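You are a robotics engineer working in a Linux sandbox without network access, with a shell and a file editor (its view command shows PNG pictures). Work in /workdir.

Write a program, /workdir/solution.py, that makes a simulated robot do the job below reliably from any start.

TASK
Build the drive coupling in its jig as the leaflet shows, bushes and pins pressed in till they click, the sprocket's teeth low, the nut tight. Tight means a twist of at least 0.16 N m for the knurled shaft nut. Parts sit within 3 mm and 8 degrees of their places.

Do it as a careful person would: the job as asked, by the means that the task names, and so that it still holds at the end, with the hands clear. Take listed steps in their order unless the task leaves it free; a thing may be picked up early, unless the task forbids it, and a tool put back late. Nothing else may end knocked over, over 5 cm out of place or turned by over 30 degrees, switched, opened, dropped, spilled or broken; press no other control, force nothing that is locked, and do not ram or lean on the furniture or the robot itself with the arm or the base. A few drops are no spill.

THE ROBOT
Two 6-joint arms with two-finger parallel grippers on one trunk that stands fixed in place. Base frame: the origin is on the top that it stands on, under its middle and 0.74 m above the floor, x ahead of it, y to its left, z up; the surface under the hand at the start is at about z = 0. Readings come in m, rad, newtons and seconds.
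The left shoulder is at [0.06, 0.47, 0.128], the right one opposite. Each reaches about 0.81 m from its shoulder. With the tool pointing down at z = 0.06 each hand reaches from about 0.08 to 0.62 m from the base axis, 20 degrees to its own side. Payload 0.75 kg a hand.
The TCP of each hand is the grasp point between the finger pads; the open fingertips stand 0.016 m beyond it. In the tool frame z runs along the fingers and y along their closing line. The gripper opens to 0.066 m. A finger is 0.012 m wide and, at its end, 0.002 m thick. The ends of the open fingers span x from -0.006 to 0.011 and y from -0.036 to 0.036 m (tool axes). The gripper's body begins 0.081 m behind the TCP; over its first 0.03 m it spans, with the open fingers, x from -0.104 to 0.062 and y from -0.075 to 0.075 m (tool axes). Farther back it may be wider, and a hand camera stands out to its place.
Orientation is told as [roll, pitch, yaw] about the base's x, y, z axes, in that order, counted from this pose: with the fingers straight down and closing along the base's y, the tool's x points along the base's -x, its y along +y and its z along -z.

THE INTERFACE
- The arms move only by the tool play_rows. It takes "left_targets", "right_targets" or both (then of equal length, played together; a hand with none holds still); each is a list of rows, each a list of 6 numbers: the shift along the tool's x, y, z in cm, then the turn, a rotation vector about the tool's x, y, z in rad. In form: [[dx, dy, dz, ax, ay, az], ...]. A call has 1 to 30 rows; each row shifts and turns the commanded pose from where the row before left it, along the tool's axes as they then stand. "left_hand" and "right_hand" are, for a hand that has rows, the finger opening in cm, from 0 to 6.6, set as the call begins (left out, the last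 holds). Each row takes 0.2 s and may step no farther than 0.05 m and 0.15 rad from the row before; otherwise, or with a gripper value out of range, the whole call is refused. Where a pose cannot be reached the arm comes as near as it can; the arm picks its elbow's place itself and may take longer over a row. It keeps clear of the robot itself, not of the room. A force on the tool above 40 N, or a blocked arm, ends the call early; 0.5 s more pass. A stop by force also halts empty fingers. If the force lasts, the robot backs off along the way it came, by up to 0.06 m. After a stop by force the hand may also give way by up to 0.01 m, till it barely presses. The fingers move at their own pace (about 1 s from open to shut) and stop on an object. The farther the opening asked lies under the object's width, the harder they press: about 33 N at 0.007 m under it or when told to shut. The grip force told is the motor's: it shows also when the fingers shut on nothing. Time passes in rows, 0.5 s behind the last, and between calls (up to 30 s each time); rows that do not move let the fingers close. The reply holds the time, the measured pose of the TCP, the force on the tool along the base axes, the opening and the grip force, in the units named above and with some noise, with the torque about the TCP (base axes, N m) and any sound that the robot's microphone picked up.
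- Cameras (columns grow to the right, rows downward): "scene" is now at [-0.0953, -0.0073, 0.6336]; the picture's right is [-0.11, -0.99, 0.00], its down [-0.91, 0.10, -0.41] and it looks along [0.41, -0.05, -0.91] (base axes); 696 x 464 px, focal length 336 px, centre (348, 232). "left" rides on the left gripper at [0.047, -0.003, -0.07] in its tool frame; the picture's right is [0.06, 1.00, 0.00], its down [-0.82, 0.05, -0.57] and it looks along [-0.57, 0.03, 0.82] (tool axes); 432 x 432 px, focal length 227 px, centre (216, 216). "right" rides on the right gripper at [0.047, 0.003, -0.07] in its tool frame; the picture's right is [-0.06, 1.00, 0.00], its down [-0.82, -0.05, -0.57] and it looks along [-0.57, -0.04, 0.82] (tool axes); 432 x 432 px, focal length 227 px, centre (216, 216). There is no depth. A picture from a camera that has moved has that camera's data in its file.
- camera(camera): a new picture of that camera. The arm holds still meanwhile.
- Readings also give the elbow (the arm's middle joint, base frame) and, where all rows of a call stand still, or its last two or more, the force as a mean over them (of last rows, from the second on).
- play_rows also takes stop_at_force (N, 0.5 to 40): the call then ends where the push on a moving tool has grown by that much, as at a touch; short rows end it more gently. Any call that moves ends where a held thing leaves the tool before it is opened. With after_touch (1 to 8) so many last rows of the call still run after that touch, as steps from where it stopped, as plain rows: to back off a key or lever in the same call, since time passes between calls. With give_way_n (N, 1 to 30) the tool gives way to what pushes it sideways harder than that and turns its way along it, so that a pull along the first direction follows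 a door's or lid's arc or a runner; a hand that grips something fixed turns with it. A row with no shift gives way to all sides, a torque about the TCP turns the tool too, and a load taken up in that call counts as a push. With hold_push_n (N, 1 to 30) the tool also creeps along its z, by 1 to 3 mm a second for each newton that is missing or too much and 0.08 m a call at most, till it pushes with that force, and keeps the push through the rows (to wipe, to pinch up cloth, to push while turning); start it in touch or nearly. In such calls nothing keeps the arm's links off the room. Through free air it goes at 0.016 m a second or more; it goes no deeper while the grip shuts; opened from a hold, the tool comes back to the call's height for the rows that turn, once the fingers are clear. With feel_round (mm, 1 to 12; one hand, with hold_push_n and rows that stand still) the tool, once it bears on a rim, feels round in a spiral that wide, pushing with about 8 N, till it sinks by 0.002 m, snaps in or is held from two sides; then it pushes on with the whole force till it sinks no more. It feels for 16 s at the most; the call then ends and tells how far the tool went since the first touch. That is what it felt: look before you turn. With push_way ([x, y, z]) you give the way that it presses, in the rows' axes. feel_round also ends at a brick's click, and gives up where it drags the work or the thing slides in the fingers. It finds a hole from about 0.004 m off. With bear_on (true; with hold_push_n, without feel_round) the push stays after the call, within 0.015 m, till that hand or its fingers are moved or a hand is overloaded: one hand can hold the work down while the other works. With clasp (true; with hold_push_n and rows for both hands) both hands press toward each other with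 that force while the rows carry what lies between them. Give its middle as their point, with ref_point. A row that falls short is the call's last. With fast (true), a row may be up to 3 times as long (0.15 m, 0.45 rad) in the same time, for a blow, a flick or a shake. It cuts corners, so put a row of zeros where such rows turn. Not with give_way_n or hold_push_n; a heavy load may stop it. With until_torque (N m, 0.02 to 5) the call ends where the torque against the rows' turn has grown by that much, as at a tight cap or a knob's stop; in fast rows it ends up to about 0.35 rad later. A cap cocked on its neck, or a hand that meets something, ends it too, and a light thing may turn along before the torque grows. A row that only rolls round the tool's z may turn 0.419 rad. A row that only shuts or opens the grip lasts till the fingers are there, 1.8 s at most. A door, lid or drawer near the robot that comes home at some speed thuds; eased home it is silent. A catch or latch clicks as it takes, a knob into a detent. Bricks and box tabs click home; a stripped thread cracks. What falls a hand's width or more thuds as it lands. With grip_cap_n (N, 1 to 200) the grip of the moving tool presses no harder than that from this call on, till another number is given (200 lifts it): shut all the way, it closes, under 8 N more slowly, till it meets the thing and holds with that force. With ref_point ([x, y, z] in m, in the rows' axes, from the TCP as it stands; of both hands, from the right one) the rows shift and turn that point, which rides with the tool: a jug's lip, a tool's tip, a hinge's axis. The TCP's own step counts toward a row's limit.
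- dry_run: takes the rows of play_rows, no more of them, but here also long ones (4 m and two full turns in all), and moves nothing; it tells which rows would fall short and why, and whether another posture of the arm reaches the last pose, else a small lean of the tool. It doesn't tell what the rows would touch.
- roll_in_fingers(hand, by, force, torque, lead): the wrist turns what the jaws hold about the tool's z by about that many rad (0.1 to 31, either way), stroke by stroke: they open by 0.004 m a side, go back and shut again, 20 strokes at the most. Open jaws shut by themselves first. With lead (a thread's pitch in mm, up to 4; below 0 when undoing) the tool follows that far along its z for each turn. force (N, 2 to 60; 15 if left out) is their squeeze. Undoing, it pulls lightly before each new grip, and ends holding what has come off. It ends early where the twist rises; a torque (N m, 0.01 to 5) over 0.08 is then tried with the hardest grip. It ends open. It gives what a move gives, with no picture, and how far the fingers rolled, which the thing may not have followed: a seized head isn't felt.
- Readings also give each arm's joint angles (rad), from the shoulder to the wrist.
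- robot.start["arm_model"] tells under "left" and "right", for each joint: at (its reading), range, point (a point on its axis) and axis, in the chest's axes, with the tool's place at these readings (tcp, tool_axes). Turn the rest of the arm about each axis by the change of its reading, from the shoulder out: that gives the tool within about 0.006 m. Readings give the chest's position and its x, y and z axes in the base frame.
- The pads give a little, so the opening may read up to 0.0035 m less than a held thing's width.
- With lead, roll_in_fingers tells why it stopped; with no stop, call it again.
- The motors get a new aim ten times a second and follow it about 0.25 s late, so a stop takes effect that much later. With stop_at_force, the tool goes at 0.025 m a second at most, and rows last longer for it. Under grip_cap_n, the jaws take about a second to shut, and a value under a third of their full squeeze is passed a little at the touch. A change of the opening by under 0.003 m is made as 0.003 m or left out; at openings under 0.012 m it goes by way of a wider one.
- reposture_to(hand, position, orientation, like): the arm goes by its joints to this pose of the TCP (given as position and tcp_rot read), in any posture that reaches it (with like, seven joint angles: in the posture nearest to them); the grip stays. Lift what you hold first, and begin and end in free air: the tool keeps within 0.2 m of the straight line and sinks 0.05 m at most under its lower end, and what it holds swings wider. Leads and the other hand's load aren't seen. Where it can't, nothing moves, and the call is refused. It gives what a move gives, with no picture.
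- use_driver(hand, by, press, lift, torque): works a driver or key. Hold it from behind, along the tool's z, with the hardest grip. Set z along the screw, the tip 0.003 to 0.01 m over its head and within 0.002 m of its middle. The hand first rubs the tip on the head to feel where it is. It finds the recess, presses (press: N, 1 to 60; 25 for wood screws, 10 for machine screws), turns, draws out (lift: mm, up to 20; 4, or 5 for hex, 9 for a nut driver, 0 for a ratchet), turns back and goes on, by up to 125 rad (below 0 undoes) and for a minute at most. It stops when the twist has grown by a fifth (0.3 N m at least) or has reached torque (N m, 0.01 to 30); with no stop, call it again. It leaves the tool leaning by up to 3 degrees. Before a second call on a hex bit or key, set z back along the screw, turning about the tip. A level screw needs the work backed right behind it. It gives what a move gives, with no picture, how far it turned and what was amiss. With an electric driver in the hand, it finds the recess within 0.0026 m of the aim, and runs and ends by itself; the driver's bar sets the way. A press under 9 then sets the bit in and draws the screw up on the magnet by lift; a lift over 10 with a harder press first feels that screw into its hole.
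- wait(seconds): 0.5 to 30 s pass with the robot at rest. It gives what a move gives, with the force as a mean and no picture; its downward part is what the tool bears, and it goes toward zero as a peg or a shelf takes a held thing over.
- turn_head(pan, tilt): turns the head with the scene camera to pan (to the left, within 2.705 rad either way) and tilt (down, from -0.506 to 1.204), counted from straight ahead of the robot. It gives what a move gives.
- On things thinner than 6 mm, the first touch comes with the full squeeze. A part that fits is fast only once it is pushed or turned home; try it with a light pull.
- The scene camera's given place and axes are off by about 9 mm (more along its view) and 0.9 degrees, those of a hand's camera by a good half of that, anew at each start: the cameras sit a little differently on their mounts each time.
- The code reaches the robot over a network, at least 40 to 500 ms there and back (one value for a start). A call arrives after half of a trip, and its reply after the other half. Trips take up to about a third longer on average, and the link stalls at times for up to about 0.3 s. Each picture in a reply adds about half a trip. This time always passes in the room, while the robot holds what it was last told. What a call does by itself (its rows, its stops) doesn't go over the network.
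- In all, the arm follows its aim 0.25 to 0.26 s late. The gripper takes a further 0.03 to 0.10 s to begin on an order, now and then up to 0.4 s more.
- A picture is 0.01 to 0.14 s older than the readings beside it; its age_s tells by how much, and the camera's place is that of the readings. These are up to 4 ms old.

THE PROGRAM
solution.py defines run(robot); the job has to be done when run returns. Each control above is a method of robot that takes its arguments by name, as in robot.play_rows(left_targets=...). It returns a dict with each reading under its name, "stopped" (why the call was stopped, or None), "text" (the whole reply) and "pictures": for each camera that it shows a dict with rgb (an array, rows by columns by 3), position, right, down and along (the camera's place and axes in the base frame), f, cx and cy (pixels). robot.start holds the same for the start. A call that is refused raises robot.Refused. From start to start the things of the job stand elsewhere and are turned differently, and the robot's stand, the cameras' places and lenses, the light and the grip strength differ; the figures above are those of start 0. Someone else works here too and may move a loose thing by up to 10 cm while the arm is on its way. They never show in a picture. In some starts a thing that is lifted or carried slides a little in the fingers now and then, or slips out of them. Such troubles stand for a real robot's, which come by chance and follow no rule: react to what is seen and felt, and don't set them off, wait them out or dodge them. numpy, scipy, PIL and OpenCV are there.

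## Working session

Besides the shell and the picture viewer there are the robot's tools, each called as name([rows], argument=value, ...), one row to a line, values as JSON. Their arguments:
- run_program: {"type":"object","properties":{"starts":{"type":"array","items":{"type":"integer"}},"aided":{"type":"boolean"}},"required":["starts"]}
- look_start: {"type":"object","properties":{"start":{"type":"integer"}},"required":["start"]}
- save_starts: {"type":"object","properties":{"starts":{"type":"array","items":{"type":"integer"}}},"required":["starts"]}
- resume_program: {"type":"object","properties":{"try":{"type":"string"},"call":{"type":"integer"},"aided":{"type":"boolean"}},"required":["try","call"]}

Start 0 reads:
time: 0.0
left_position: [0.2748, 0.0902, 0.2713]
left_tcp_rot: [0.021, 0.01, -0.005]
left_wrist_force: [0.4, 0.4, -0.6]
left_wrist_torque: [0.0, -0.01, 0.0]
left_gripper_width: 0.066
left_grasp_force: 0.1
left_joint angles: [1.056, 0.319, 0.0, 0.991, 0.0, 1.854, 1.051]
left_elbow: [0.134, 0.3391, 0.3941]
right_position: [0.3273, -0.26, 0.2495]
right_tcp_rot: [-0.01, 0.014, 0.003]
right_wrist_force: [-0.4, -1.0, 0.5]
right_wrist_torque: [-0.01, 0.02, 0.0]
right_gripper_width: 0.066
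right_grasp_force: 0.0
right_joint angles: [0.667, -0.051, 0.0, 1.56, 0.0, 1.651, 0.661]
right_elbow: [0.095, -0.4429, 0.4309]
chest position: [0.0001, -0.0001, 0.1279]
chest axes: [[1.0, 0.0, 0.0], [0.0, 1.0, 0.0], [0.0, 0.0, 1.0]]
head pan, tilt: [-0.112, 1.145]
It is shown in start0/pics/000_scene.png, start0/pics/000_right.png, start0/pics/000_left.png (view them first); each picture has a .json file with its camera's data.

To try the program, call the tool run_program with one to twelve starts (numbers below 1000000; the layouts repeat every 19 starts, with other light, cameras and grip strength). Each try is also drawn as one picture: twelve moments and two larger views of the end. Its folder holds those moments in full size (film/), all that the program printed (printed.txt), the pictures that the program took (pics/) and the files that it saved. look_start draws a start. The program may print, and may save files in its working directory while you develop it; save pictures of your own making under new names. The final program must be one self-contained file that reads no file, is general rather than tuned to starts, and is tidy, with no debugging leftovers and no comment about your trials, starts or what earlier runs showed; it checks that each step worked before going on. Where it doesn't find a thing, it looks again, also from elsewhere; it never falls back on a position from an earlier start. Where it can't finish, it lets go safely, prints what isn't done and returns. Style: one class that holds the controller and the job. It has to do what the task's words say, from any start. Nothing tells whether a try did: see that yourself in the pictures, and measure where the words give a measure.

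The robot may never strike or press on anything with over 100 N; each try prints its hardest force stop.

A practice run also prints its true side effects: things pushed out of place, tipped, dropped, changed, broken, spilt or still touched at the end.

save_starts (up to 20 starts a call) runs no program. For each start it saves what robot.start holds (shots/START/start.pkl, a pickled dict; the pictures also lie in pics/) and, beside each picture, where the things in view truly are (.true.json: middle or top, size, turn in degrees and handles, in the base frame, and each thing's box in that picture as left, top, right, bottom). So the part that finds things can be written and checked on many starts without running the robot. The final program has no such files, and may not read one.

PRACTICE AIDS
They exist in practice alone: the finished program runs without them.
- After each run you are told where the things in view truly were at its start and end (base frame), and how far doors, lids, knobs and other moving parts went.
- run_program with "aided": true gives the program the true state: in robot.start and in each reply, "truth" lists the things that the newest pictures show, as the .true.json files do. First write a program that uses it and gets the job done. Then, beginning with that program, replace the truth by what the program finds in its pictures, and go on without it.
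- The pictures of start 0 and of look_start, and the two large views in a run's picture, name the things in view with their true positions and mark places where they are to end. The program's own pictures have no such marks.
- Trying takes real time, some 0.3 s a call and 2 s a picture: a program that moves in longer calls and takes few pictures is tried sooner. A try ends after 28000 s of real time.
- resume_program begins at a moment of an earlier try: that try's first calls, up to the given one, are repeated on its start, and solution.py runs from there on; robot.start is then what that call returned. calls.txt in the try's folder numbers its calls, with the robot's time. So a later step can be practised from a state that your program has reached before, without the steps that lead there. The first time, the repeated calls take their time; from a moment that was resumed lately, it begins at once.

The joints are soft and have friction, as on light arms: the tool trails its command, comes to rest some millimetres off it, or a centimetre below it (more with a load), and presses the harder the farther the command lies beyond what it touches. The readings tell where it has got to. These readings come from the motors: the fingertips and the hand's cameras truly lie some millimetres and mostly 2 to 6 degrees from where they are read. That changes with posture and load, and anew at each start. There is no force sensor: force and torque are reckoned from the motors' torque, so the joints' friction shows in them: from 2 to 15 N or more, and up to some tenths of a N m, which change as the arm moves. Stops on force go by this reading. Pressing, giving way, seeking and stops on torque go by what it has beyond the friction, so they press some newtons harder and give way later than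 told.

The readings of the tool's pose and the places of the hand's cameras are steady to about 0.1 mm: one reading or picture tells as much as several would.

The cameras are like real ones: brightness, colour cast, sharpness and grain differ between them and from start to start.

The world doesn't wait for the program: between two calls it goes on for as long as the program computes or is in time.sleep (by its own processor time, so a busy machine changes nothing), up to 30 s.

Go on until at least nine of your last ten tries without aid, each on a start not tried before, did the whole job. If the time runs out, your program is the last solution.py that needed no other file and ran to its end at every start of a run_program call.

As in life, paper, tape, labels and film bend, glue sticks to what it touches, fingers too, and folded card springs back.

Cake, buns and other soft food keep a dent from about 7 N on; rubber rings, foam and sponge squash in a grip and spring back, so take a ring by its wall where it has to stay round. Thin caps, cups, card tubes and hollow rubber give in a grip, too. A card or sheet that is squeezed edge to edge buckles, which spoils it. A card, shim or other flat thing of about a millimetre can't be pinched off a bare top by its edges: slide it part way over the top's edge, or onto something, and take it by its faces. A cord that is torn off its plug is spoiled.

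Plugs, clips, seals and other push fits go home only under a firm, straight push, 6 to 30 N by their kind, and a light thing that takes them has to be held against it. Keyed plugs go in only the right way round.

```bash
cd /workdir; ls -laR . | head -50; cat start0/pics/*.json; nproc; free -g; python3 -c "import numpy, scipy, cv2, PIL; print(numpy.__version__, scipy.__version__, cv2.__version__, PIL.__version__)"; python3 --version
```

```text
.:
total 16
drwxr-xr-x  4 agent agent 4096 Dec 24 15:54 .
drwxr-xr-x 22 root  root  4096 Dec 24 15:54 ..
drwxr-xr-x  2 agent agent 4096 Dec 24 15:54 pics
drwxr-xr-x  3 agent agent 4096 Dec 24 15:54 start0

./pics:
total 8
drwxr-xr-x 2 agent agent 4096 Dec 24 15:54 .
drwxr-xr-x 4 agent agent 4096 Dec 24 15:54 ..

./start0:
total 12
drwxr-xr-x 3 agent agent 4096 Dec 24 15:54 .
drwxr-xr-x 4 agent agent 4096 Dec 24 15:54 ..
drwxr-xr-x 2 agent agent 4096 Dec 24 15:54 pics

./start0/pics:
total 980
drwxr-xr-x 2 agent agent   4096 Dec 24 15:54 .
drwxr-xr-x 3 agent agent   4096 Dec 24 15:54 ..
-rw-r--r-- 1 agent agent    198 Jan  1  1970 000_left.json
-rw-r--r-- 1 agent agent 276013 Jan  1  1970 000_left.png
-rw-r--r-- 1 agent agent    196 Jan  1  1970 000_right.json
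-rw-r--r-- 1 agent agent 225234 Jan  1  1970 000_right.png
-rw-r--r-- 1 agent agent    199 Jan  1  1970 000_scene.json
-rw-r--r-- 1 agent agent 475147 Jan  1  1970 000_scene.png
{"position": [0.2275, 0.0864, 0.3416], "right": [-0.0535, 0.9984, 0.0198], "down": [0.8232, 0.0328, 0.5667], "along": [0.5652, 0.0466, -0.8236], "f": 227.2, "cx": 216.0, "cy": 216.0, "age_s": 0.032}{"position": [0.282, -0.255, 0.3213], "right": [0.0573, 0.9983, -0.013], "down": [0.8251, -0.0401, 0.5636], "along": [0.5621, -0.043, -0.826], "f": 227.2, "cx": 216.0, "cy": 216.0, "age_s": 0.026}{"position": [-0.0953, -0.0073, 0.6336], "right": [-0.1112, -0.9938, 0.0], "down": [-0.9053, 0.1013, -0.4126], "along": [0.41, -0.0459, -0.9109], "f": 336.5, "cx": 348.0, "cy": 232.0, "age_s": 0.052}2
               total        used        free      shared  buff/cache   available
Mem:               3           0           3           0           0           3
Swap:              0           0           0
2.3.5 1.16.1 4.12.0 12.3.0
Python 3.13.15
```

View /workdir/start0/pics/000_scene.png

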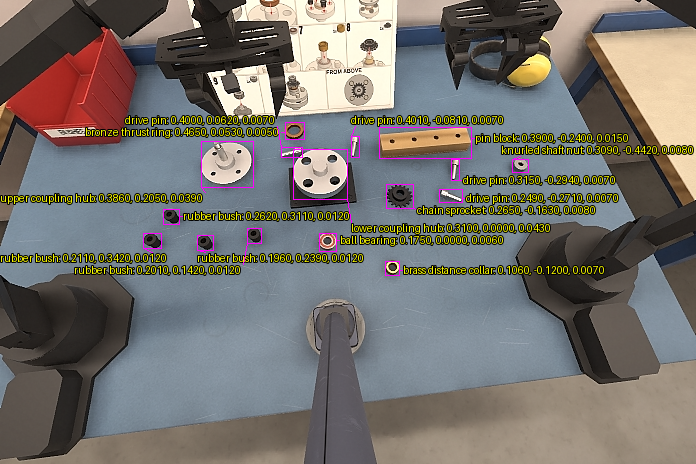

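View /workdir/start0/pics/000_right.png

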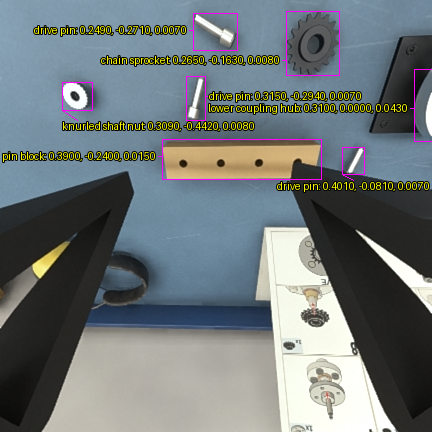

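View /workdir/start0/pics/000_left.png

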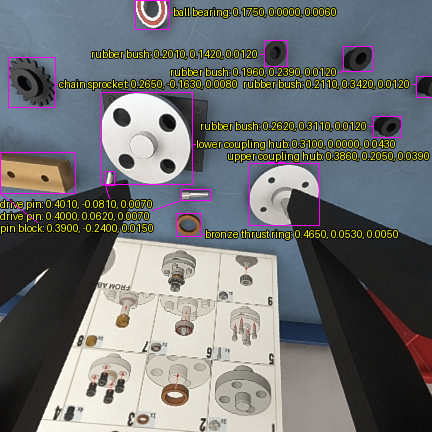

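save_starts(starts=[0,1,2,3,4,5,6,7,8,9,10,11,12,13,14,15,16,17,18])

```text
shots/0: start.pkl, pics/000_scene.true.json, pics/000_right.true.json, pics/000_left.true.json
shots/1: start.pkl, pics/000_scene.true.json, pics/000_right.true.json, pics/000_left.true.json
shots/2: start.pkl, pics/000_scene.true.json, pics/000_right.true.json, pics/000_left.true.json
shots/3: start.pkl, pics/000_scene.true.json, pics/000_right.true.json, pics/000_left.true.json
shots/4: start.pkl, pics/000_scene.true.json, pics/000_right.true.json, pics/000_left.true.json
shots/5: start.pkl, pics/000_scene.true.json, pics/000_right.true.json, pics/000_left.true.json
shots/6: start.pkl, pics/000_scene.true.json, pics/000_right.true.json, pics/000_left.true.json
shots/7: start.pkl, pics/000_scene.true.json, pics/000_right.true.json, pics/000_left.true.json
shots/8: start.pkl, pics/000_scene.true.json, pics/000_right.true.json, pics/000_left.true.json
shots/9: start.pkl, pics/000_scene.true.json, pics/000_right.true.json, pics/000_left.true.json
shots/10: start.pkl, pics/000_scene.true.json, pics/000_right.true.json, pics/000_left.true.json
shots/11: start.pkl, pics/000_scene.true.json, pics/000_right.true.json, pics/000_left.true.json
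shots/12: start.pkl, pics/000_scene.true.json, pics/000_right.true.json, pics/000_left.true.json
shots/13: start.pkl, pics/000_scene.true.json, pics/000_right.true.json, pics/000_left.true.json
shots/14: start.pkl, pics/000_scene.true.json, pics/000_right.true.json, pics/000_left.true.json
shots/15: start.pkl, pics/000_scene.true.json, pics/000_right.true.json, pics/000_left.true.json
shots/16: start.pkl, pics/000_scene.true.json, pics/000_right.true.json, pics/000_left.true.json
shots/17: start.pkl, pics/000_scene.true.json, pics/000_right.true.json, pics/000_left.true.json
shots/18: start.pkl, pics/000_scene.true.json, pics/000_right.true.json, pics/000_left.true.json
```

look_start(start=1)

```text
time: 0.0
left_position: [0.3498, 0.0534, 0.2499]
left_tcp_rot: [0.009, 0.007, -0.005]
left_wrist_force: [0.6, -3.2, 1.9]
left_wrist_torque: [0.06, 0.03, -0.01]
left_gripper_width: 0.0661
left_grasp_force: 0.0
left_joint angles: [0.963, 0.71, 0.0, 0.401, 0.0, 2.042, 0.956]
left_elbow: [0.1968, 0.272, 0.3171]
right_position: [0.2699, -0.2294, 0.3239]
right_tcp_rot: [-0.016, 0.012, 0.002]
right_wrist_force: [-1.0, -0.5, -0.8]
right_wrist_torque: [0.02, -0.01, 0.02]
right_gripper_width: 0.0661
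right_grasp_force: 0.1
right_joint angles: [0.853, -0.072, 0.0, 1.33, 0.0, 1.904, 0.85]
right_elbow: [0.0849, -0.4409, 0.4321]
chest position: [-0.0001, 0.0001, 0.1279]
chest axes: [[1.0, 0.0, 0.0], [0.0, 1.0, 0.0], [0.0, 0.0, 1.0]]
head pan, tilt: [0.157, 1.072]
pictures: runs/002_start1/pics/000_scene.png, runs/002_start1/pics/000_right.png, runs/002_start1/pics/000_left.png
```

```bash
cd /workdir; ls -R shots/0 runs; cat shots/0/pics/000_scene.true.json; echo; python3 -c "
import pickle
d=pickle.load(open('shots/0/start.pkl','rb'))
for k,v in d.items():
    if k=='pictures':
        for c,p in v.items(): print(c,{a:(b.shape if a=='rgb' else b) for a,b in p.items()})
    else: print(k,repr(v))
"
```

```text
runs:
002_start1

runs/002_start1:
pics

runs/002_start1/pics:
000_left.json
000_left.png
000_right.json
000_right.png
000_scene.json
000_scene.png

shots/0:
pics
start.pkl

shots/0/pics:
000_left.json
000_left.png
000_left.true.json
000_right.json
000_right.png
000_right.true.json
000_scene.json
000_scene.png
000_scene.true.json
{"time_s": 0.0, "things": [{"name": "bronze thrust ring", "centre": [0.465, 0.053, 0.005], "size": [0.044, 0.044, 0.009], "yaw": -46.0, "tilt": 0, "foot_top_z": [0.0, 0.009], "box": [285, 122, 304, 139]}, {"name": "upper coupling hub", "centre": [0.386, 0.205, 0.039], "size": [0.11, 0.11, 0.078], "yaw": 179.0, "tilt": 0, "foot_top_z": [0.0, 0.078], "box": [201, 141, 253, 187]}, {"name": "ball bearing", "centre": [0.175, 0.0, 0.006], "size": [0.035, 0.035, 0.011], "yaw": 164.0, "tilt": 0, "foot_top_z": [0.0, 0.011], "box": [319, 233, 336, 251]}, {"name": "brass distance collar", "centre": [0.106, -0.12, 0.007], "size": [0.025, 0.025, 0.014], "yaw": -110.0, "tilt": 0, "foot_top_z": [0.0, 0.014], "box": [385, 261, 399, 275]}, {"name": "chain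 sprocket", "centre": [0.265, -0.163, 0.008], "size": [0.051, 0.051, 0.016], "yaw": 26.0, "tilt": 0, "foot_top_z": [0.0, 0.016], "box": [386, 184, 413, 208]}, {"name": "rubber bush", "centre": [0.196, 0.239, 0.012], "size": [0.024, 0.024, 0.024], "yaw": 93.0, "tilt": 0, "foot_top_z": [0.0, 0.025], "box": [197, 235, 213, 250]}, {"name": "drive pin", "centre": [0.249, -0.271, 0.007], "size": [0.017, 0.017, 0.047], "yaw": -180.0, "tilt": 84, "foot_top_z": [-0.005, 0.02], "box": [439, 189, 462, 202]}, {"name": "rubber bush", "centre": [0.211, 0.342, 0.012], "size": [0.024, 0.024, 0.024], "yaw": 84.0, "tilt": 0, "foot_top_z": [0.0, 0.025], "box": [143, 233, 161, 248]}, {"name": "drive pin", "centre": [0.401, -0.081, 0.007], "size": [0.017, 0.017, 0.047], "yaw": 104.0, "tilt": 84, "foot_top_z": [-0.005, 0.02], "box": [351, 136, 359, 157]}, {"name": "rubber bush", "centre": [0.262, 0.311, 0.012], "size": [0.024, 0.024, 0.024], "yaw": 134.0, "tilt": 0, "foot_top_z": [0.0, 0.025], "box": [163, 209, 179, 224]}, {"name": "drive pin", "centre": [0.4, 0.062, 0.007], "size": [0.017, 0.017, 0.047], "yaw": 35.0, "tilt": 84, "foot_top_z": [-0.005, 0.02], "box": [281, 147, 302, 157]}, {"name": "rubber bush", "centre": [0.201, 0.142, 0.012], "size": [0.024, 0.024, 0.024], "yaw": 103.0, "tilt": 0, "foot_top_z": [0.0, 0.025], "box": [247, 228, 261, 243]}, {"name": "drive pin", "centre": [0.315, -0.294, 0.007], "size": [0.017, 0.017, 0.047], "yaw": -137.0, "tilt": 84, "foot_top_z": [-0.005, 0.02], "box": [451, 159, 459, 180]}, {"name": "knurled shaft nut", "centre": [0.309, -0.442, 0.008], "size": [0.029, 0.029, 0.016], "yaw": -56.0, "tilt": 0, "foot_top_z": [0.0, 0.016], "box": [512, 159, 528, 172]}, {"name": "pin block", "centre": [0.39, -0.24, 0.015], "size": [0.2, 0.044, 0.03], "yaw": -90.0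, "tilt": 0, "foot_top_z": [0.0, 0.03], "box": [379, 127, 471, 158]}, {"name": "lower coupling hub", "centre": [0.31, 0.0, 0.043], "size": [0.11, 0.11, 0.065], "yaw": -90.0, "tilt": 0, "foot_top_z": [0.01, 0.075], "box": [293, 149, 347, 199]}]}
stopped None
text 'time: 0.0\nleft_position: [0.2748, 0.0902, 0.2713]\nleft_tcp_rot: [0.021, 0.01, -0.005]\nleft_wrist_force: [0.4, 0.4, -0.6]\nleft_wrist_torque: [0.0, -0.01, 0.0]\nleft_gripper_width: 0.066\nleft_grasp_force: 0.1\nleft_joint angles: [1.056, 0.319, 0.0, 0.991, 0.0, 1.854, 1.051]\nleft_elbow: [0.134, 0.3391, 0.3941]\nright_position: [0.3273, -0.26, 0.2495]\nright_tcp_rot: [-0.01, 0.014, 0.003]\nright_wrist_force: [-0.4, -1.0, 0.5]\nright_wrist_torque: [-0.01, 0.02, 0.0]\nright_gripper_width: 0.066\nright_grasp_force: 0.0\nright_joint angles: [0.667, -0.051, 0.0, 1.56, 0.0, 1.651, 0.661]\nright_elbow: [0.095, -0.4429, 0.4309]\nchest position: [0.0001, -0.0001, 0.1279]\nchest axes: [[1.0, 0.0, 0.0], [0.0, 1.0, 0.0], [0.0, 0.0, 1.0]]\nhead pan, tilt: [-0.112, 1.145]'
time 0.0
left_position [0.2748, 0.0902, 0.2713]
left_tcp_rot [0.021, 0.01, -0.005]
left_wrist_force [0.4, 0.4, -0.6]
left_wrist_torque [0.0, -0.01, 0.0]
left_gripper_width 0.066
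left_grasp_force 0.1
left_joint angles [1.056, 0.319, 0.0, 0.991, 0.0, 1.854, 1.051]
left_elbow [0.134, 0.3391, 0.3941]
right_position [0.3273, -0.26, 0.2495]
right_tcp_rot [-0.01, 0.014, 0.003]
right_wrist_force [-0.4, -1.0, 0.5]
right_wrist_torque [-0.01, 0.02, 0.0]
right_gripper_width 0.066
right_grasp_force 0.0
right_joint angles [0.667, -0.051, 0.0, 1.56, 0.0, 1.651, 0.661]
right_elbow [0.095, -0.4429, 0.4309]
chest position [0.0001, -0.0001, 0.1279]
chest axes [[1.0, 0.0, 0.0], [0.0, 1.0, 0.0], [0.0, 0.0, 1.0]]
head pan, tilt [-0.112, 1.145]
scene {'position': array([-0.0953, -0.0073,  0.6336]), 'right': array([-0.1112, -0.9938,  0.    ]), 'down': array([-0.9053,  0.1013, -0.4126]), 'along': array([ 0.41  , -0.0459, -0.9109]), 'f': 336.5, 'cx': 348.0, 'cy': 232.0, 'age_s': 0.052, 'rgb': (464, 696, 3)}
right {'position': array([ 0.282 , -0.255 ,  0.3213]), 'right': array([ 0.0573,  0.9983, -0.013 ]), 'down': array([ 0.8251, -0.0401,  0.5636]), 'along': array([ 0.5621, -0.043 , -0.826 ]), 'f': 227.2, 'cx': 216.0, 'cy': 216.0, 'age_s': 0.026, 'rgb': (432, 432, 3)}
left {'position': array([0.2275, 0.0864, 0.3416]), 'right': array([-0.0535,  0.9984,  0.0198]), 'down': array([0.8232, 0.0328, 0.5667]), 'along': array([ 0.5652,  0.0466, -0.8236]), 'f': 227.2, 'cx': 216.0, 'cy': 216.0, 'age_s': 0.032, 'rgb': (432, 432, 3)}
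arm_model {'left': {'at': [1.05627, 0.31992, 0.0, 0.99222, 0.0, 1.85267, 1.04999], 'range': [[-3.05433, 3.05433], [-1.81514, 1.22173], [0.0, 0.0], [0.03491, 3.10669], [-3.05433, 3.05433], [-1.8326, 2.19911], [-3.05433, 3.05433]], 'point': [[0.06, 0.47, -0.048], [0.06, 0.47, 0.0], [0.06, 0.47, 0.0], [0.1342, 0.3387, 0.2661], [0.2294, 0.1703, 0.3173], [0.2769, 0.0862, 0.3428], [0.2757, 0.0883, 0.2381]], 'axis': [[0.0, 0.0, -1.0], [0.8706, 0.492, 0.0], [0.0, 0.0, 0.0], [0.8706, 0.492, 0.0], [-0.4757, 0.8416, -0.2558], [0.8706, 0.492, -0.0001], [0.0114, -0.0201, 0.9997]], 'slides': [False, False, False, False, False, False, False], 'tcp': [0.2747, 0.0902, 0.1432], 'tool_axes': [[-0.9999, 0.0055, 0.0108], [0.0058, 0.9998, 0.0201], [-0.0106, 0.0201, -0.9997]]}, 'right': {'at': [0.66602, -0.05079, 0.0, 1.55998, 0.00052, 1.65126, 0.66218], 'range': [[-3.05433, 3.05433], [-1.81514, 1.22173], [0.0, 0.0], [0.03491, 3.10669], [-3.05433, 3.05433], [-1.8326, 2.19911], [-3.05433, 3.05433]], 'point': [[0.06, -0.47, -0.048], [0.06, -0.47, 0.0], [0.06, -0.47, 0.0], [0.0948, -0.4427, 0.3027], [0.2517, -0.3194, 0.315], [0.3302, -0.2577, 0.3211], [0.3286, -0.2589, 0.2164]], 'axis': [[0.0, 0.0, 1.0], [-0.6178, 0.7863, 0.0], [0.0, 0.0, 0.0], [-0.6178, 0.7863, 0.0], [0.7848, 0.6166, 0.0616], [-0.6178, 0.7863, 0.0004], [-0.0151, -0.0113, -0.9998]], 'slides': [False, False, False, False, False, False, False], 'tcp': [0.3273, -0.2599, 0.1214], 'tool_axes': [[-0.9999, -0.0029, 0.0143], [-0.0031, 0.9999, -0.0112], [-0.0143, -0.0113, -0.9998]]}}
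```

View /workdir/runs/002_start1/pics/000_scene.png

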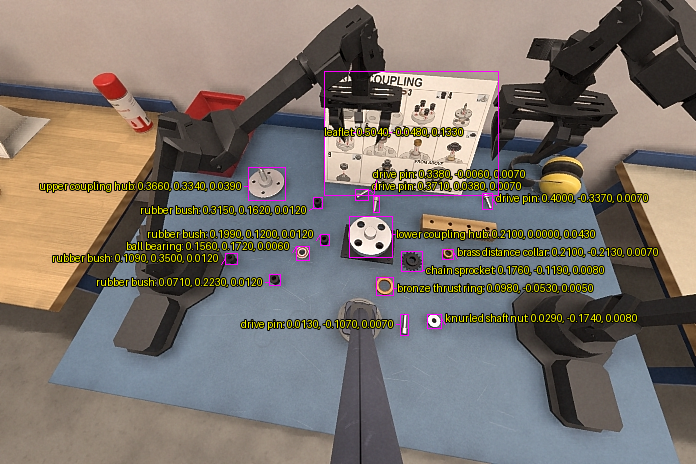

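```bash
cd /workdir; mkdir -p tmp; cat > tmp/mont.py <<'E'
import cv2, numpy as np
for k in range(0,19,6):
    ims=[cv2.imread(f'shots/{i}/pics/000_scene.png') for i in range(k,min(k+6,19))]
    while len(ims)<6: ims.append(np.zeros_like(ims[0]))
    m=np.vstack([np.hstack(ims[j:j+2]) for j in (0,2,4)])
    cv2.imwrite(f'tmp/m{k}.png',m)
E
python3 tmp/mont.py; python3 - <<'E'
import json,pickle
for i in range(19):
    th={}
    for c in ['scene','left','right']:
        for t in json.load(open(f'/workdir/shots/{i}/pics/000_{c}.true.json'))['things']:
            th[(t['name'],tuple(t['centre']))]=t
    d=pickle.load(open(f'/workdir/shots/{i}/start.pkl','rb'))
    print(i,len(th),d['head pan, tilt'],d['pictures']['scene']['position'],d['pictures']['scene']['f'],d['pictures']['left']['f'],d['pictures']['right']['f'])
    print('   ',' | '.join(f"{k[0].split()[-1] if 'hub' not in k[0] else k[0].split()[0]} {t['centre'][0]:.2f},{t['centre'][1]:.2f}"+(f" y{t['yaw']:.0f}" if k[0] in('pin block','lower coupling hub','leaflet') else '')+(f" T{t['tilt']}" if t['tilt'] not in (0,84) else '') for k,t in sorted(th.items())))
E
```

```text
0 16 [-0.112, 1.145] [-0.0953 -0.0073  0.6336] 336.5 227.2 227.2
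    bearing 0.17,0.00 | collar 0.11,-0.12 | ring 0.47,0.05 | sprocket 0.27,-0.16 | pin 0.25,-0.27 | pin 0.32,-0.29 | pin 0.40,0.06 | pin 0.40,-0.08 | nut 0.31,-0.44 | lower 0.31,0.00 y-90 | block 0.39,-0.24 y-90 | bush 0.20,0.24 | bush 0.20,0.14 | bush 0.21,0.34 | bush 0.26,0.31 | upper 0.39,0.20
1 16 [0.157, 1.072] [-0.0897  0.0111  0.6388] 261.7 227.2 227.2
    bearing 0.16,0.17 | collar 0.21,-0.21 | ring 0.10,-0.05 | sprocket 0.18,-0.12 | pin 0.01,-0.11 | pin 0.34,-0.01 | pin 0.37,0.04 | pin 0.40,-0.34 | nut 0.03,-0.17 | leaflet 0.50,-0.05 y-88 | lower 0.21,0.00 y-90 | bush 0.07,0.22 | bush 0.11,0.35 | bush 0.20,0.12 | bush 0.32,0.16 | upper 0.37,0.33
2 16 [0.185, 1.114] [-0.0933  0.0125  0.6358] 285.2 227.2 227.2
    bearing 0.32,0.24 | collar 0.29,-0.29 | ring 0.32,0.04 | sprocket 0.10,-0.29 | pin 0.16,-0.12 | pin 0.18,-0.06 | pin 0.18,-0.21 | pin 0.23,-0.16 | nut 0.12,-0.17 | leaflet 0.50,0.12 y-84 | lower 0.21,0.10 y-90 | bush 0.05,0.28 | bush 0.08,0.21 | bush 0.10,0.34 | bush 0.14,0.20 | upper 0.28,0.43
3 16 [-0.342, 0.967] [-0.0856 -0.0264  0.6466] 265.8 227.2 227.2
    bearing 0.34,-0.19 | collar 0.40,0.04 | ring 0.11,0.20 | sprocket 0.29,-0.44 | pin 0.26,-0.31 | pin 0.34,-0.33 | pin 0.51,-0.30 | pin 0.56,-0.38 | nut 0.47,-0.09 | lower 0.36,-0.05 y-90 | block 0.44,-0.29 y-90 | bush 0.21,-0.04 | bush 0.22,0.26 | bush 0.44,0.21 | bush 0.45,0.01 | upper 0.33,0.15
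4 16 [0.068, 0.944] [-0.0797  0.0054  0.6484] 354.7 227.2 227.2
    bearing 0.30,-0.22 | collar 0.21,-0.28 | ring 0.33,0.33 | sprocket 0.32,-0.14 | pin 0.36,-0.22 | pin 0.38,-0.33 | pin 0.48,0.07 | pin 0.60,-0.21 | nut 0.24,-0.05 | lower 0.36,0.05 y-90 | block 0.44,-0.19 y-90 | bush 0.23,0.05 | bush 0.25,0.20 | bush 0.26,0.42 | bush 0.55,0.36 | upper 0.40,0.23
5 16 [0.271, 1.112] [-0.0945  0.0182  0.6359] 274.2 227.2 227.2
    bearing 0.44,0.08 | collar 0.41,-0.11 | ring 0.10,0.24 | sprocket 0.17,-0.26 | pin 0.20,-0.15 | pin 0.24,-0.30 | pin 0.27,-0.25 | pin 0.49,-0.32 | nut 0.44,-0.01 | lower 0.31,0.00 y-90 | block 0.39,-0.24 y-90 | bush 0.12,0.33 | bush 0.18,0.36 | bush 0.22,0.03 | bush 0.23,0.14 | upper 0.32,0.26
6 16 [-0.026, 1.201] [-0.0995 -0.0016  0.6302] 336.8 227.2 227.2
    bearing 0.27,-0.01 | collar 0.26,-0.15 | ring 0.22,0.06 | sprocket -0.06,-0.23 | pin -0.10,-0.09 | pin 0.13,-0.25 | pin 0.31,-0.23 | pin 0.35,-0.40 | defenders 0.46,-0.55 | nut 0.15,-0.19 | bin 0.44,0.47 | bush -0.08,0.27 | bush 0.05,-0.15 | bush 0.08,0.25 | bush 0.19,0.12 | upper 0.09,0.12
7 16 [0.065, 0.972] [-0.0815  0.0051  0.6462] 301.8 227.2 227.2
    bearing 0.36,-0.08 | collar 0.51,-0.12 | ring 0.34,0.33 | sprocket 0.20,-0.26 | pin 0.21,-0.09 | pin 0.28,-0.24 | pin 0.34,-0.32 | pin 0.49,-0.05 | nut 0.42,-0.34 | lower 0.36,0.05 y-90 | block 0.44,-0.19 y-90 | bush 0.18,0.07 | bush 0.24,0.26 | bush 0.27,0.17 | bush 0.45,0.17 | upper 0.52,0.36
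8 16 [0.215, 1.117] [-0.0941  0.0144  0.6356] 299.0 227.2 227.2
    bearing 0.11,0.01 | collar 0.20,-0.15 | ring 0.22,0.23 | sprocket 0.08,-0.21 | pin 0.22,-0.26 | pin 0.23,-0.34 | pin 0.38,-0.04 | pin 0.41,-0.24 | nut 0.56,-0.20 | lower 0.26,0.05 y-90 | block 0.34,-0.19 y-90 | bush 0.18,0.17 | bush 0.36,0.07 | bush 0.39,0.23 | bush 0.43,0.35 | upper 0.11,0.30
9 16 [0.244, 1.084] [-0.0919  0.017   0.6379] 310.2 227.2 227.2
    bearing 0.26,-0.12 | collar 0.45,0.06 | ring 0.08,0.12 | sprocket 0.43,-0.40 | pin 0.30,-0.18 | pin 0.36,-0.08 | pin 0.41,-0.06 | pin 0.47,0.00 | nut 0.33,-0.29 | lower 0.36,0.05 y-90 | block 0.44,-0.19 y-90 | bush 0.26,0.32 | bush 0.26,0.14 | bush 0.30,0.23 | bush 0.53,0.35 | upper 0.23,0.45
10 16 [0.054, 0.911] [-0.0774  0.0044  0.6511] 290.2 227.2 227.2
    bearing 0.49,0.06 | collar 0.53,-0.31 | ring 0.26,0.35 | sprocket 0.16,-0.13 | pin 0.24,-0.10 | pin 0.26,-0.26 | pin 0.37,-0.36 | pin 0.45,0.04 | nut 0.30,-0.12 | lower 0.36,0.05 y-90 | block 0.44,-0.19 y-90 | bush 0.16,0.25 | bush 0.21,0.16 | bush 0.39,0.17 | bush 0.40,0.24 | upper 0.52,0.37
11 16 [-0.082, 1.127] [-0.0935 -0.0055  0.6349] 360.9 227.2 227.2
    bearing 0.15,-0.14 | collar 0.34,-0.03 | ring 0.07,0.26 | sprocket 0.26,-0.42 | pin 0.07,-0.21 | pin 0.09,-0.30 | pin 0.21,-0.32 | pin 0.37,-0.26 | nut 0.34,-0.08 | leaflet 0.50,0.01 y-92 | block 0.29,-0.24 y-90 | bush 0.13,0.35 | bush 0.24,0.14 | bush 0.29,0.10 | bush 0.34,0.37 | upper 0.24,0.25
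12 16 [0.351, 1.07] [-0.093   0.0245  0.6389] 323.6 227.2 227.2
    bearing 0.46,0.08 | collar 0.49,-0.25 | ring 0.05,0.27 | sprocket 0.49,-0.14 | pin 0.14,-0.08 | pin 0.26,-0.04 | pin 0.30,-0.11 | pin 0.42,0.01 | nut 0.15,-0.24 | lower 0.31,0.10 y-90 | block 0.39,-0.14 y-90 | bush 0.12,0.08 | bush 0.21,0.11 | bush 0.27,0.29 | bush 0.40,0.13 | upper 0.34,0.47
13 16 [0.112, 1.201] [-0.0999  0.0068  0.6303] 323.0 227.2 227.2
    bearing 0.17,-0.05 | collar 0.40,0.09 | ring 0.10,0.17 | sprocket 0.28,-0.38 | pin 0.27,-0.08 | pin 0.36,0.04 | pin 0.40,-0.35 | pin 0.42,-0.19 | nut 0.26,-0.28 | lower 0.26,0.05 y-90 | block 0.34,-0.19 y-90 | bush 0.03,0.15 | bush 0.16,0.25 | bush 0.18,0.39 | bush 0.21,0.22 | upper 0.33,0.20
14 16 [0.206, 1.04] [-0.088  0.015  0.641] 277.9 227.2 227.2
    bearing 0.45,0.07 | collar 0.45,-0.14 | ring 0.15,0.20 | sprocket 0.12,-0.21 | pin 0.25,-0.30 | pin 0.29,-0.20 | pin 0.35,-0.08 T97 | pin 0.45,-0.09 | nut 0.19,0.12 | lower 0.31,0.00 y-90 | block 0.39,-0.24 y-90 | bush 0.26,0.16 | bush 0.27,0.11 | bush 0.32,0.11 | bush 0.40,0.11 | upper 0.39,0.23
15 16 [0.07, 1.023] [-0.0853  0.0052  0.6422] 340.8 227.2 227.2
    bearing 0.20,-0.05 | collar 0.32,-0.22 | ring 0.37,0.19 | sprocket 0.25,-0.18 | pin 0.13,-0.27 | pin 0.15,-0.17 | pin 0.27,-0.12 | pin 0.44,-0.10 | nut 0.36,-0.38 | lower 0.31,0.00 y-90 | block 0.39,-0.24 y-90 | bush 0.14,0.09 | bush 0.30,0.24 | bush 0.35,0.12 | bush 0.42,-0.03 | upper 0.22,0.34
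16 16 [0.311, 1.084] [-0.0931  0.0215  0.6378] 354.0 227.2 227.2
    bearing -0.01,-0.11 | collar 0.25,-0.06 | ring 0.16,0.20 | sprocket 0.45,-0.20 | pin 0.09,-0.19 | pin 0.12,-0.08 | pin 0.28,0.25 | pin 0.35,0.03 | nut 0.10,0.06 | leaflet 0.50,0.09 y-89 | lower 0.21,0.05 y-90 | bush 0.02,0.21 | bush 0.17,0.40 | bush 0.32,0.11 | bush 0.36,0.16 | upper 0.39,0.39
17 16 [0.199, 0.998] [-0.0848  0.0152  0.6441] 286.2 227.2 227.2
    bearing 0.48,-0.18 | collar 0.19,-0.23 | ring 0.43,0.15 | sprocket 0.06,-0.10 | pin 0.21,0.02 | pin 0.26,-0.19 | pin 0.28,-0.09 | pin 0.55,-0.17 | nut 0.36,0.00 | lower 0.31,0.10 y-90 | block 0.39,-0.14 y-90 | bush 0.17,0.25 | bush 0.20,0.17 | bush 0.23,0.44 | bush 0.38,0.30 | upper 0.39,0.45
18 16 [-0.054, 0.967] [-0.0811 -0.0043  0.6467] 283.6 227.2 227.2
    bearing 0.57,-0.27 | collar 0.24,-0.13 | ring 0.18,0.15 | sprocket 0.17,-0.08 | pin 0.09,-0.11 | pin 0.36,-0.22 | pin 0.37,-0.34 | pin 0.48,0.02 | nut 0.47,0.08 | lower 0.36,0.05 y-90 | block 0.44,-0.19 y-90 | bush 0.09,0.16 | bush 0.26,0.36 | bush 0.32,0.30 | bush 0.42,0.17 | upper 0.50,0.38
```

View /workdir/tmp/m0.png

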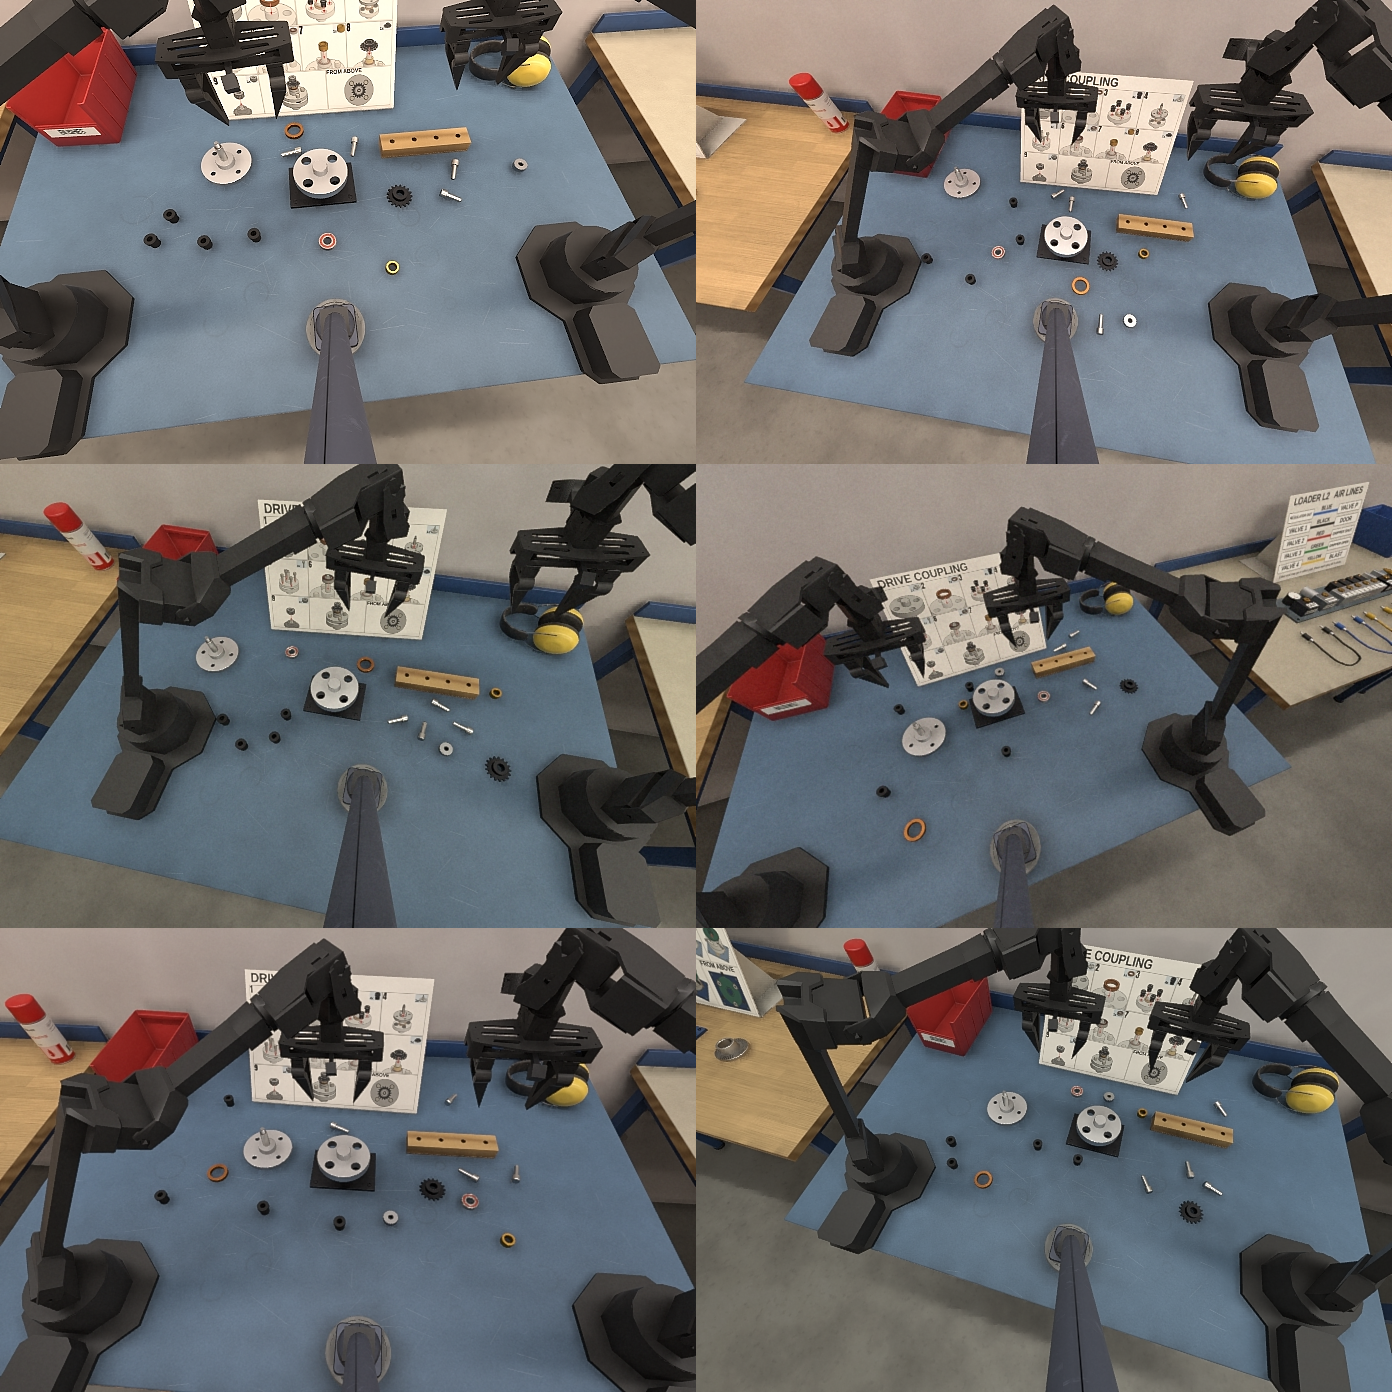

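View /workdir/tmp/m6.png

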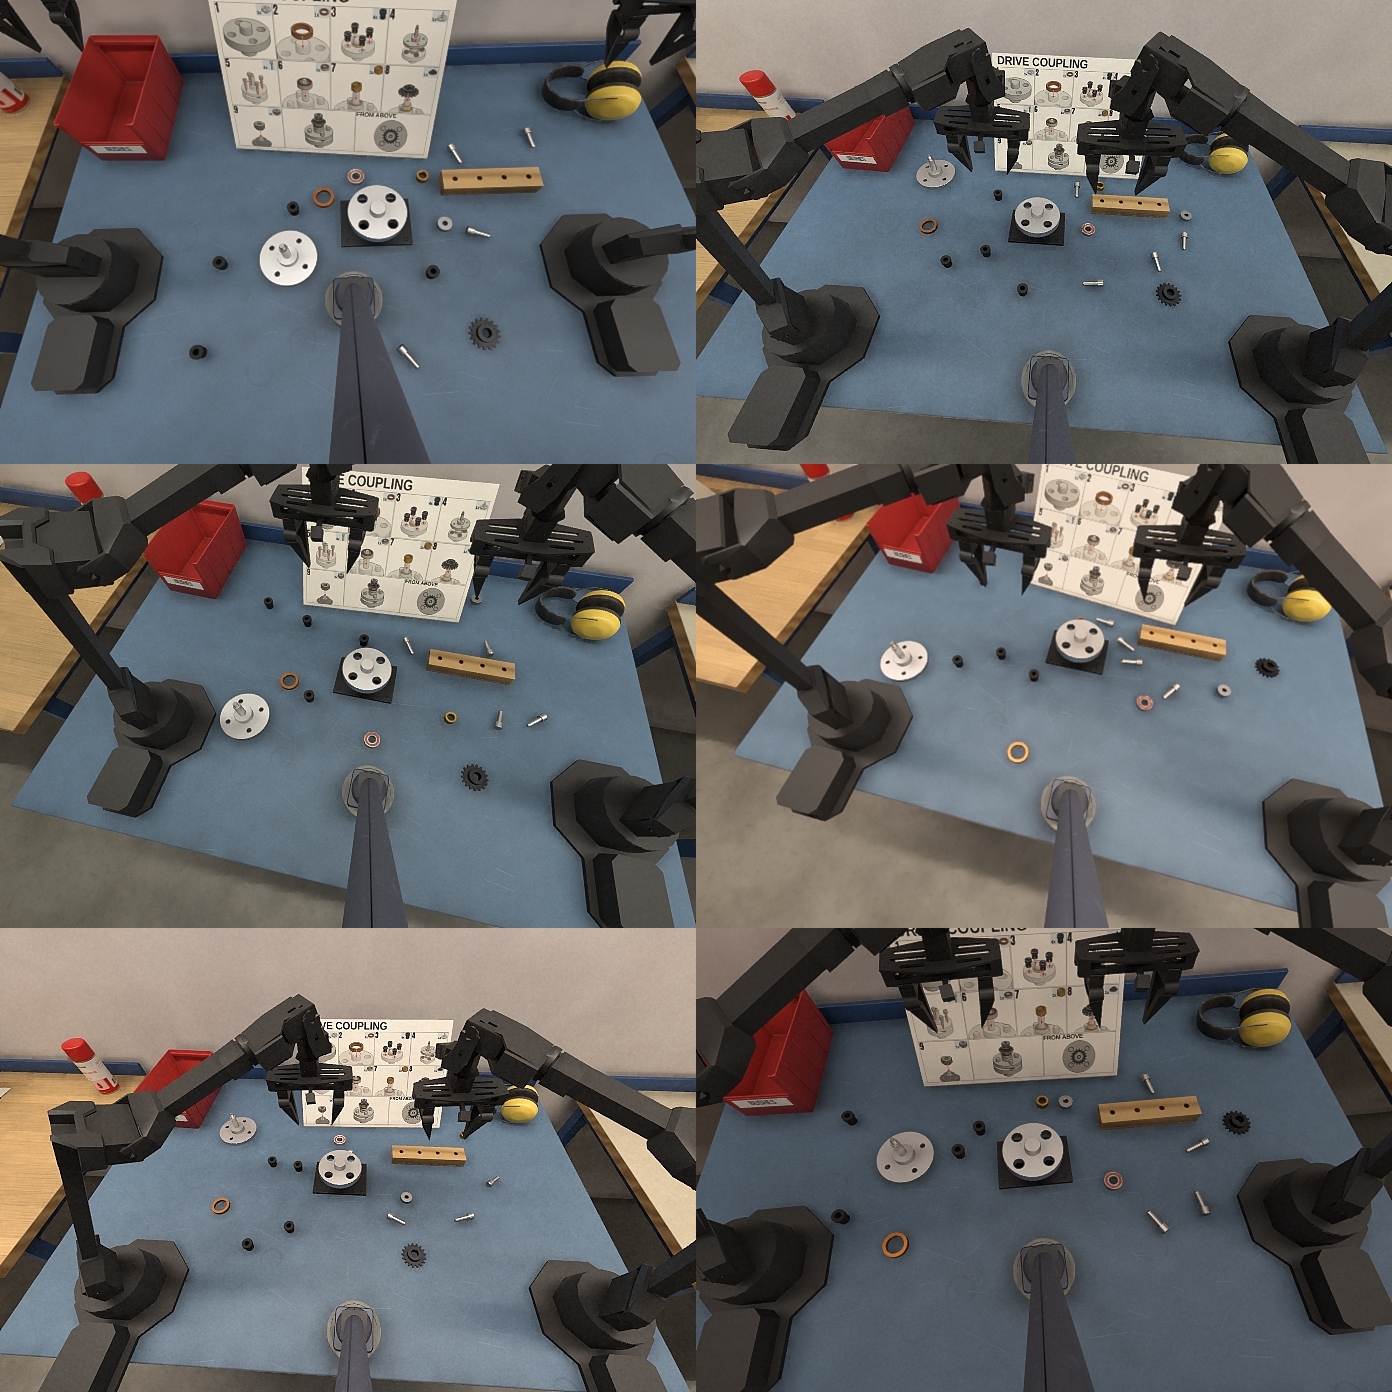

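View /workdir/tmp/m12.png

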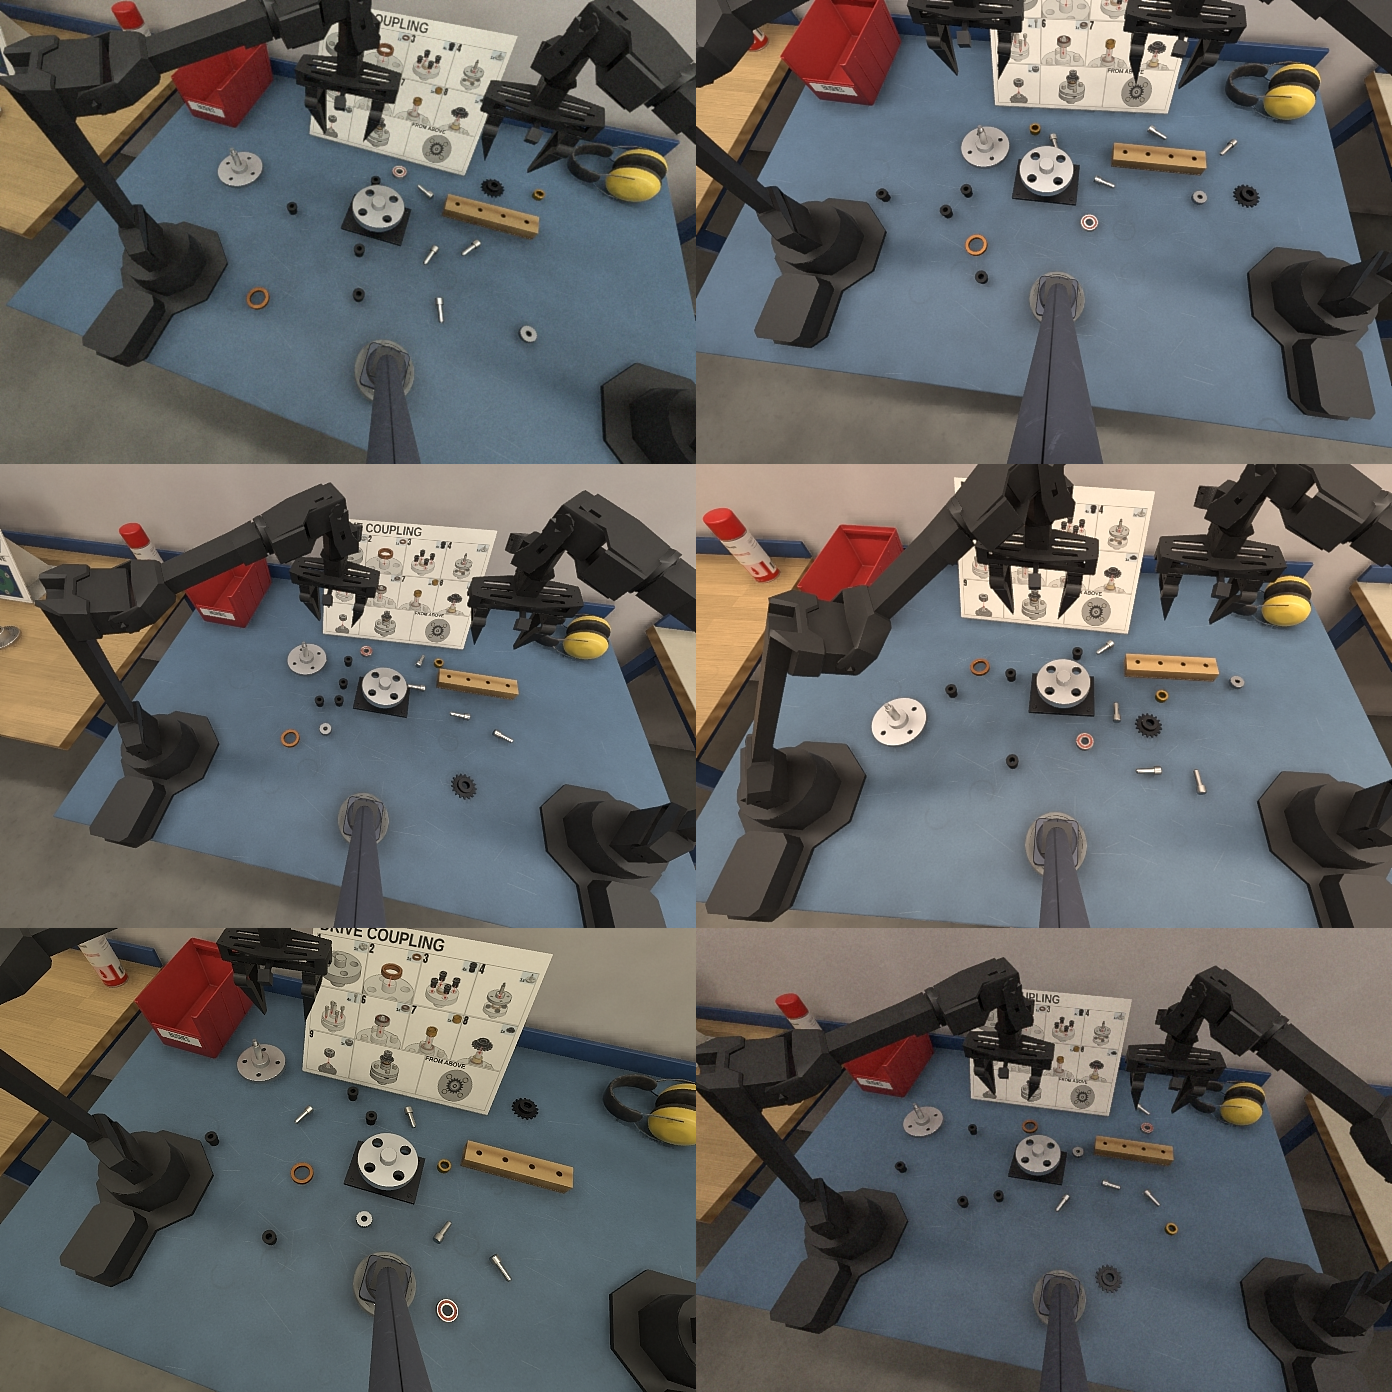

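```bash
cd /workdir; cat > tmp/base.py <<'E'
import numpy as np, cv2, os, json, pickle
from scipy.spatial.transform import Rotation as Rot
R0=np.diag([-1.,1.,-1.])
def rpy(r): return Rot.from_euler('xyz',r).as_matrix()@R0
np.set_printoptions(precision=4,suppress=True,linewidth=200)
class B:
    def __init__(s,robot):
        s.r=robot; s.last=robot.start; s.log=[]
    def pose(s,h): return np.array(s.last[h+'_position']),rpy(s.last[h+'_tcp_rot'])
    def call(s,name,**k):
        r=getattr(s.r,name)(**k)
        if 'left_position' in r: s.last=r
        s.log.append((name,k,r))
        return r
    def rows(s,p0,Ra,p1,Rb,step=0.03,turn=0.12):
        rv=Rot.from_matrix(Ra.T@Rb).as_rotvec()
        n=int(max(1,np.ceil(np.linalg.norm(p1-p0)/step),np.ceil(np.linalg.norm(rv)/turn)))
        out=[];R=Ra
        for i in range(n):
            out.append([*(100*R.T@(p1-p0)/n),*(rv/n)]);R=R@Rot.from_rotvec(rv/n).as_matrix()
        return [[float(v) for v in r] for r in out]
    def go(s,h,p,R,**k):
        p0,Ra=s.pose(h)
        rows=s.rows(p0,Ra,np.array(p),R)
        for i in range(0,len(rows),30):
            r=s.call('play_rows',**{h+'_targets':rows[i:i+30]},**k)
        p1,Rb=s.pose(h)
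        print('go',h,np.array(p),'err',(p1-p)*1000,np.degrees(Rot.from_matrix(Rb@R.T).as_rotvec()),r['stopped'],'F',r[h+'_wrist_force'],'t',r['time'],list(r.get('pictures',{})))
        return r
    def shot(s,c,name=None):
        r=s.call('camera',camera=c); p=r['pictures'][c]
        if name: cv2.imwrite(name+'.png',p['rgb'][...,::-1])
        return p
    def dump(s): pickle.dump(s.log,open('log.pkl','wb'))
E
cat tmp/base.py > solution.py; cat >> solution.py <<'E'
def run(robot):
    print(os.getcwd(), os.listdir('.'), dir(robot))
    b=B(robot)
    print(robot.start.get('truth'))
    r=b.go('right',[0.2,-0.3,0.25],rpy([0,0,0]))
    print(r['text']); print(r.keys())
    r=b.go('left',[0.36,0.05,0.16],rpy([0,-0.6,0]))
    r=b.call('camera',camera='left'); print(r['text'],r.keys())
    b.shot('left','L0')
    for i,(y,z) in enumerate([(0.15,0.2),(-0.03,0.2),(-0.03,0.11),(0.15,0.11)]):
        b.go('left',[0.53+(z-0.1)*0.3,y,z],rpy([0,-0.6,0]),left_hand=6.6)
        b.shot('left',f'L{i+1}')
    b.dump()
E
```

```text
(no output)
```

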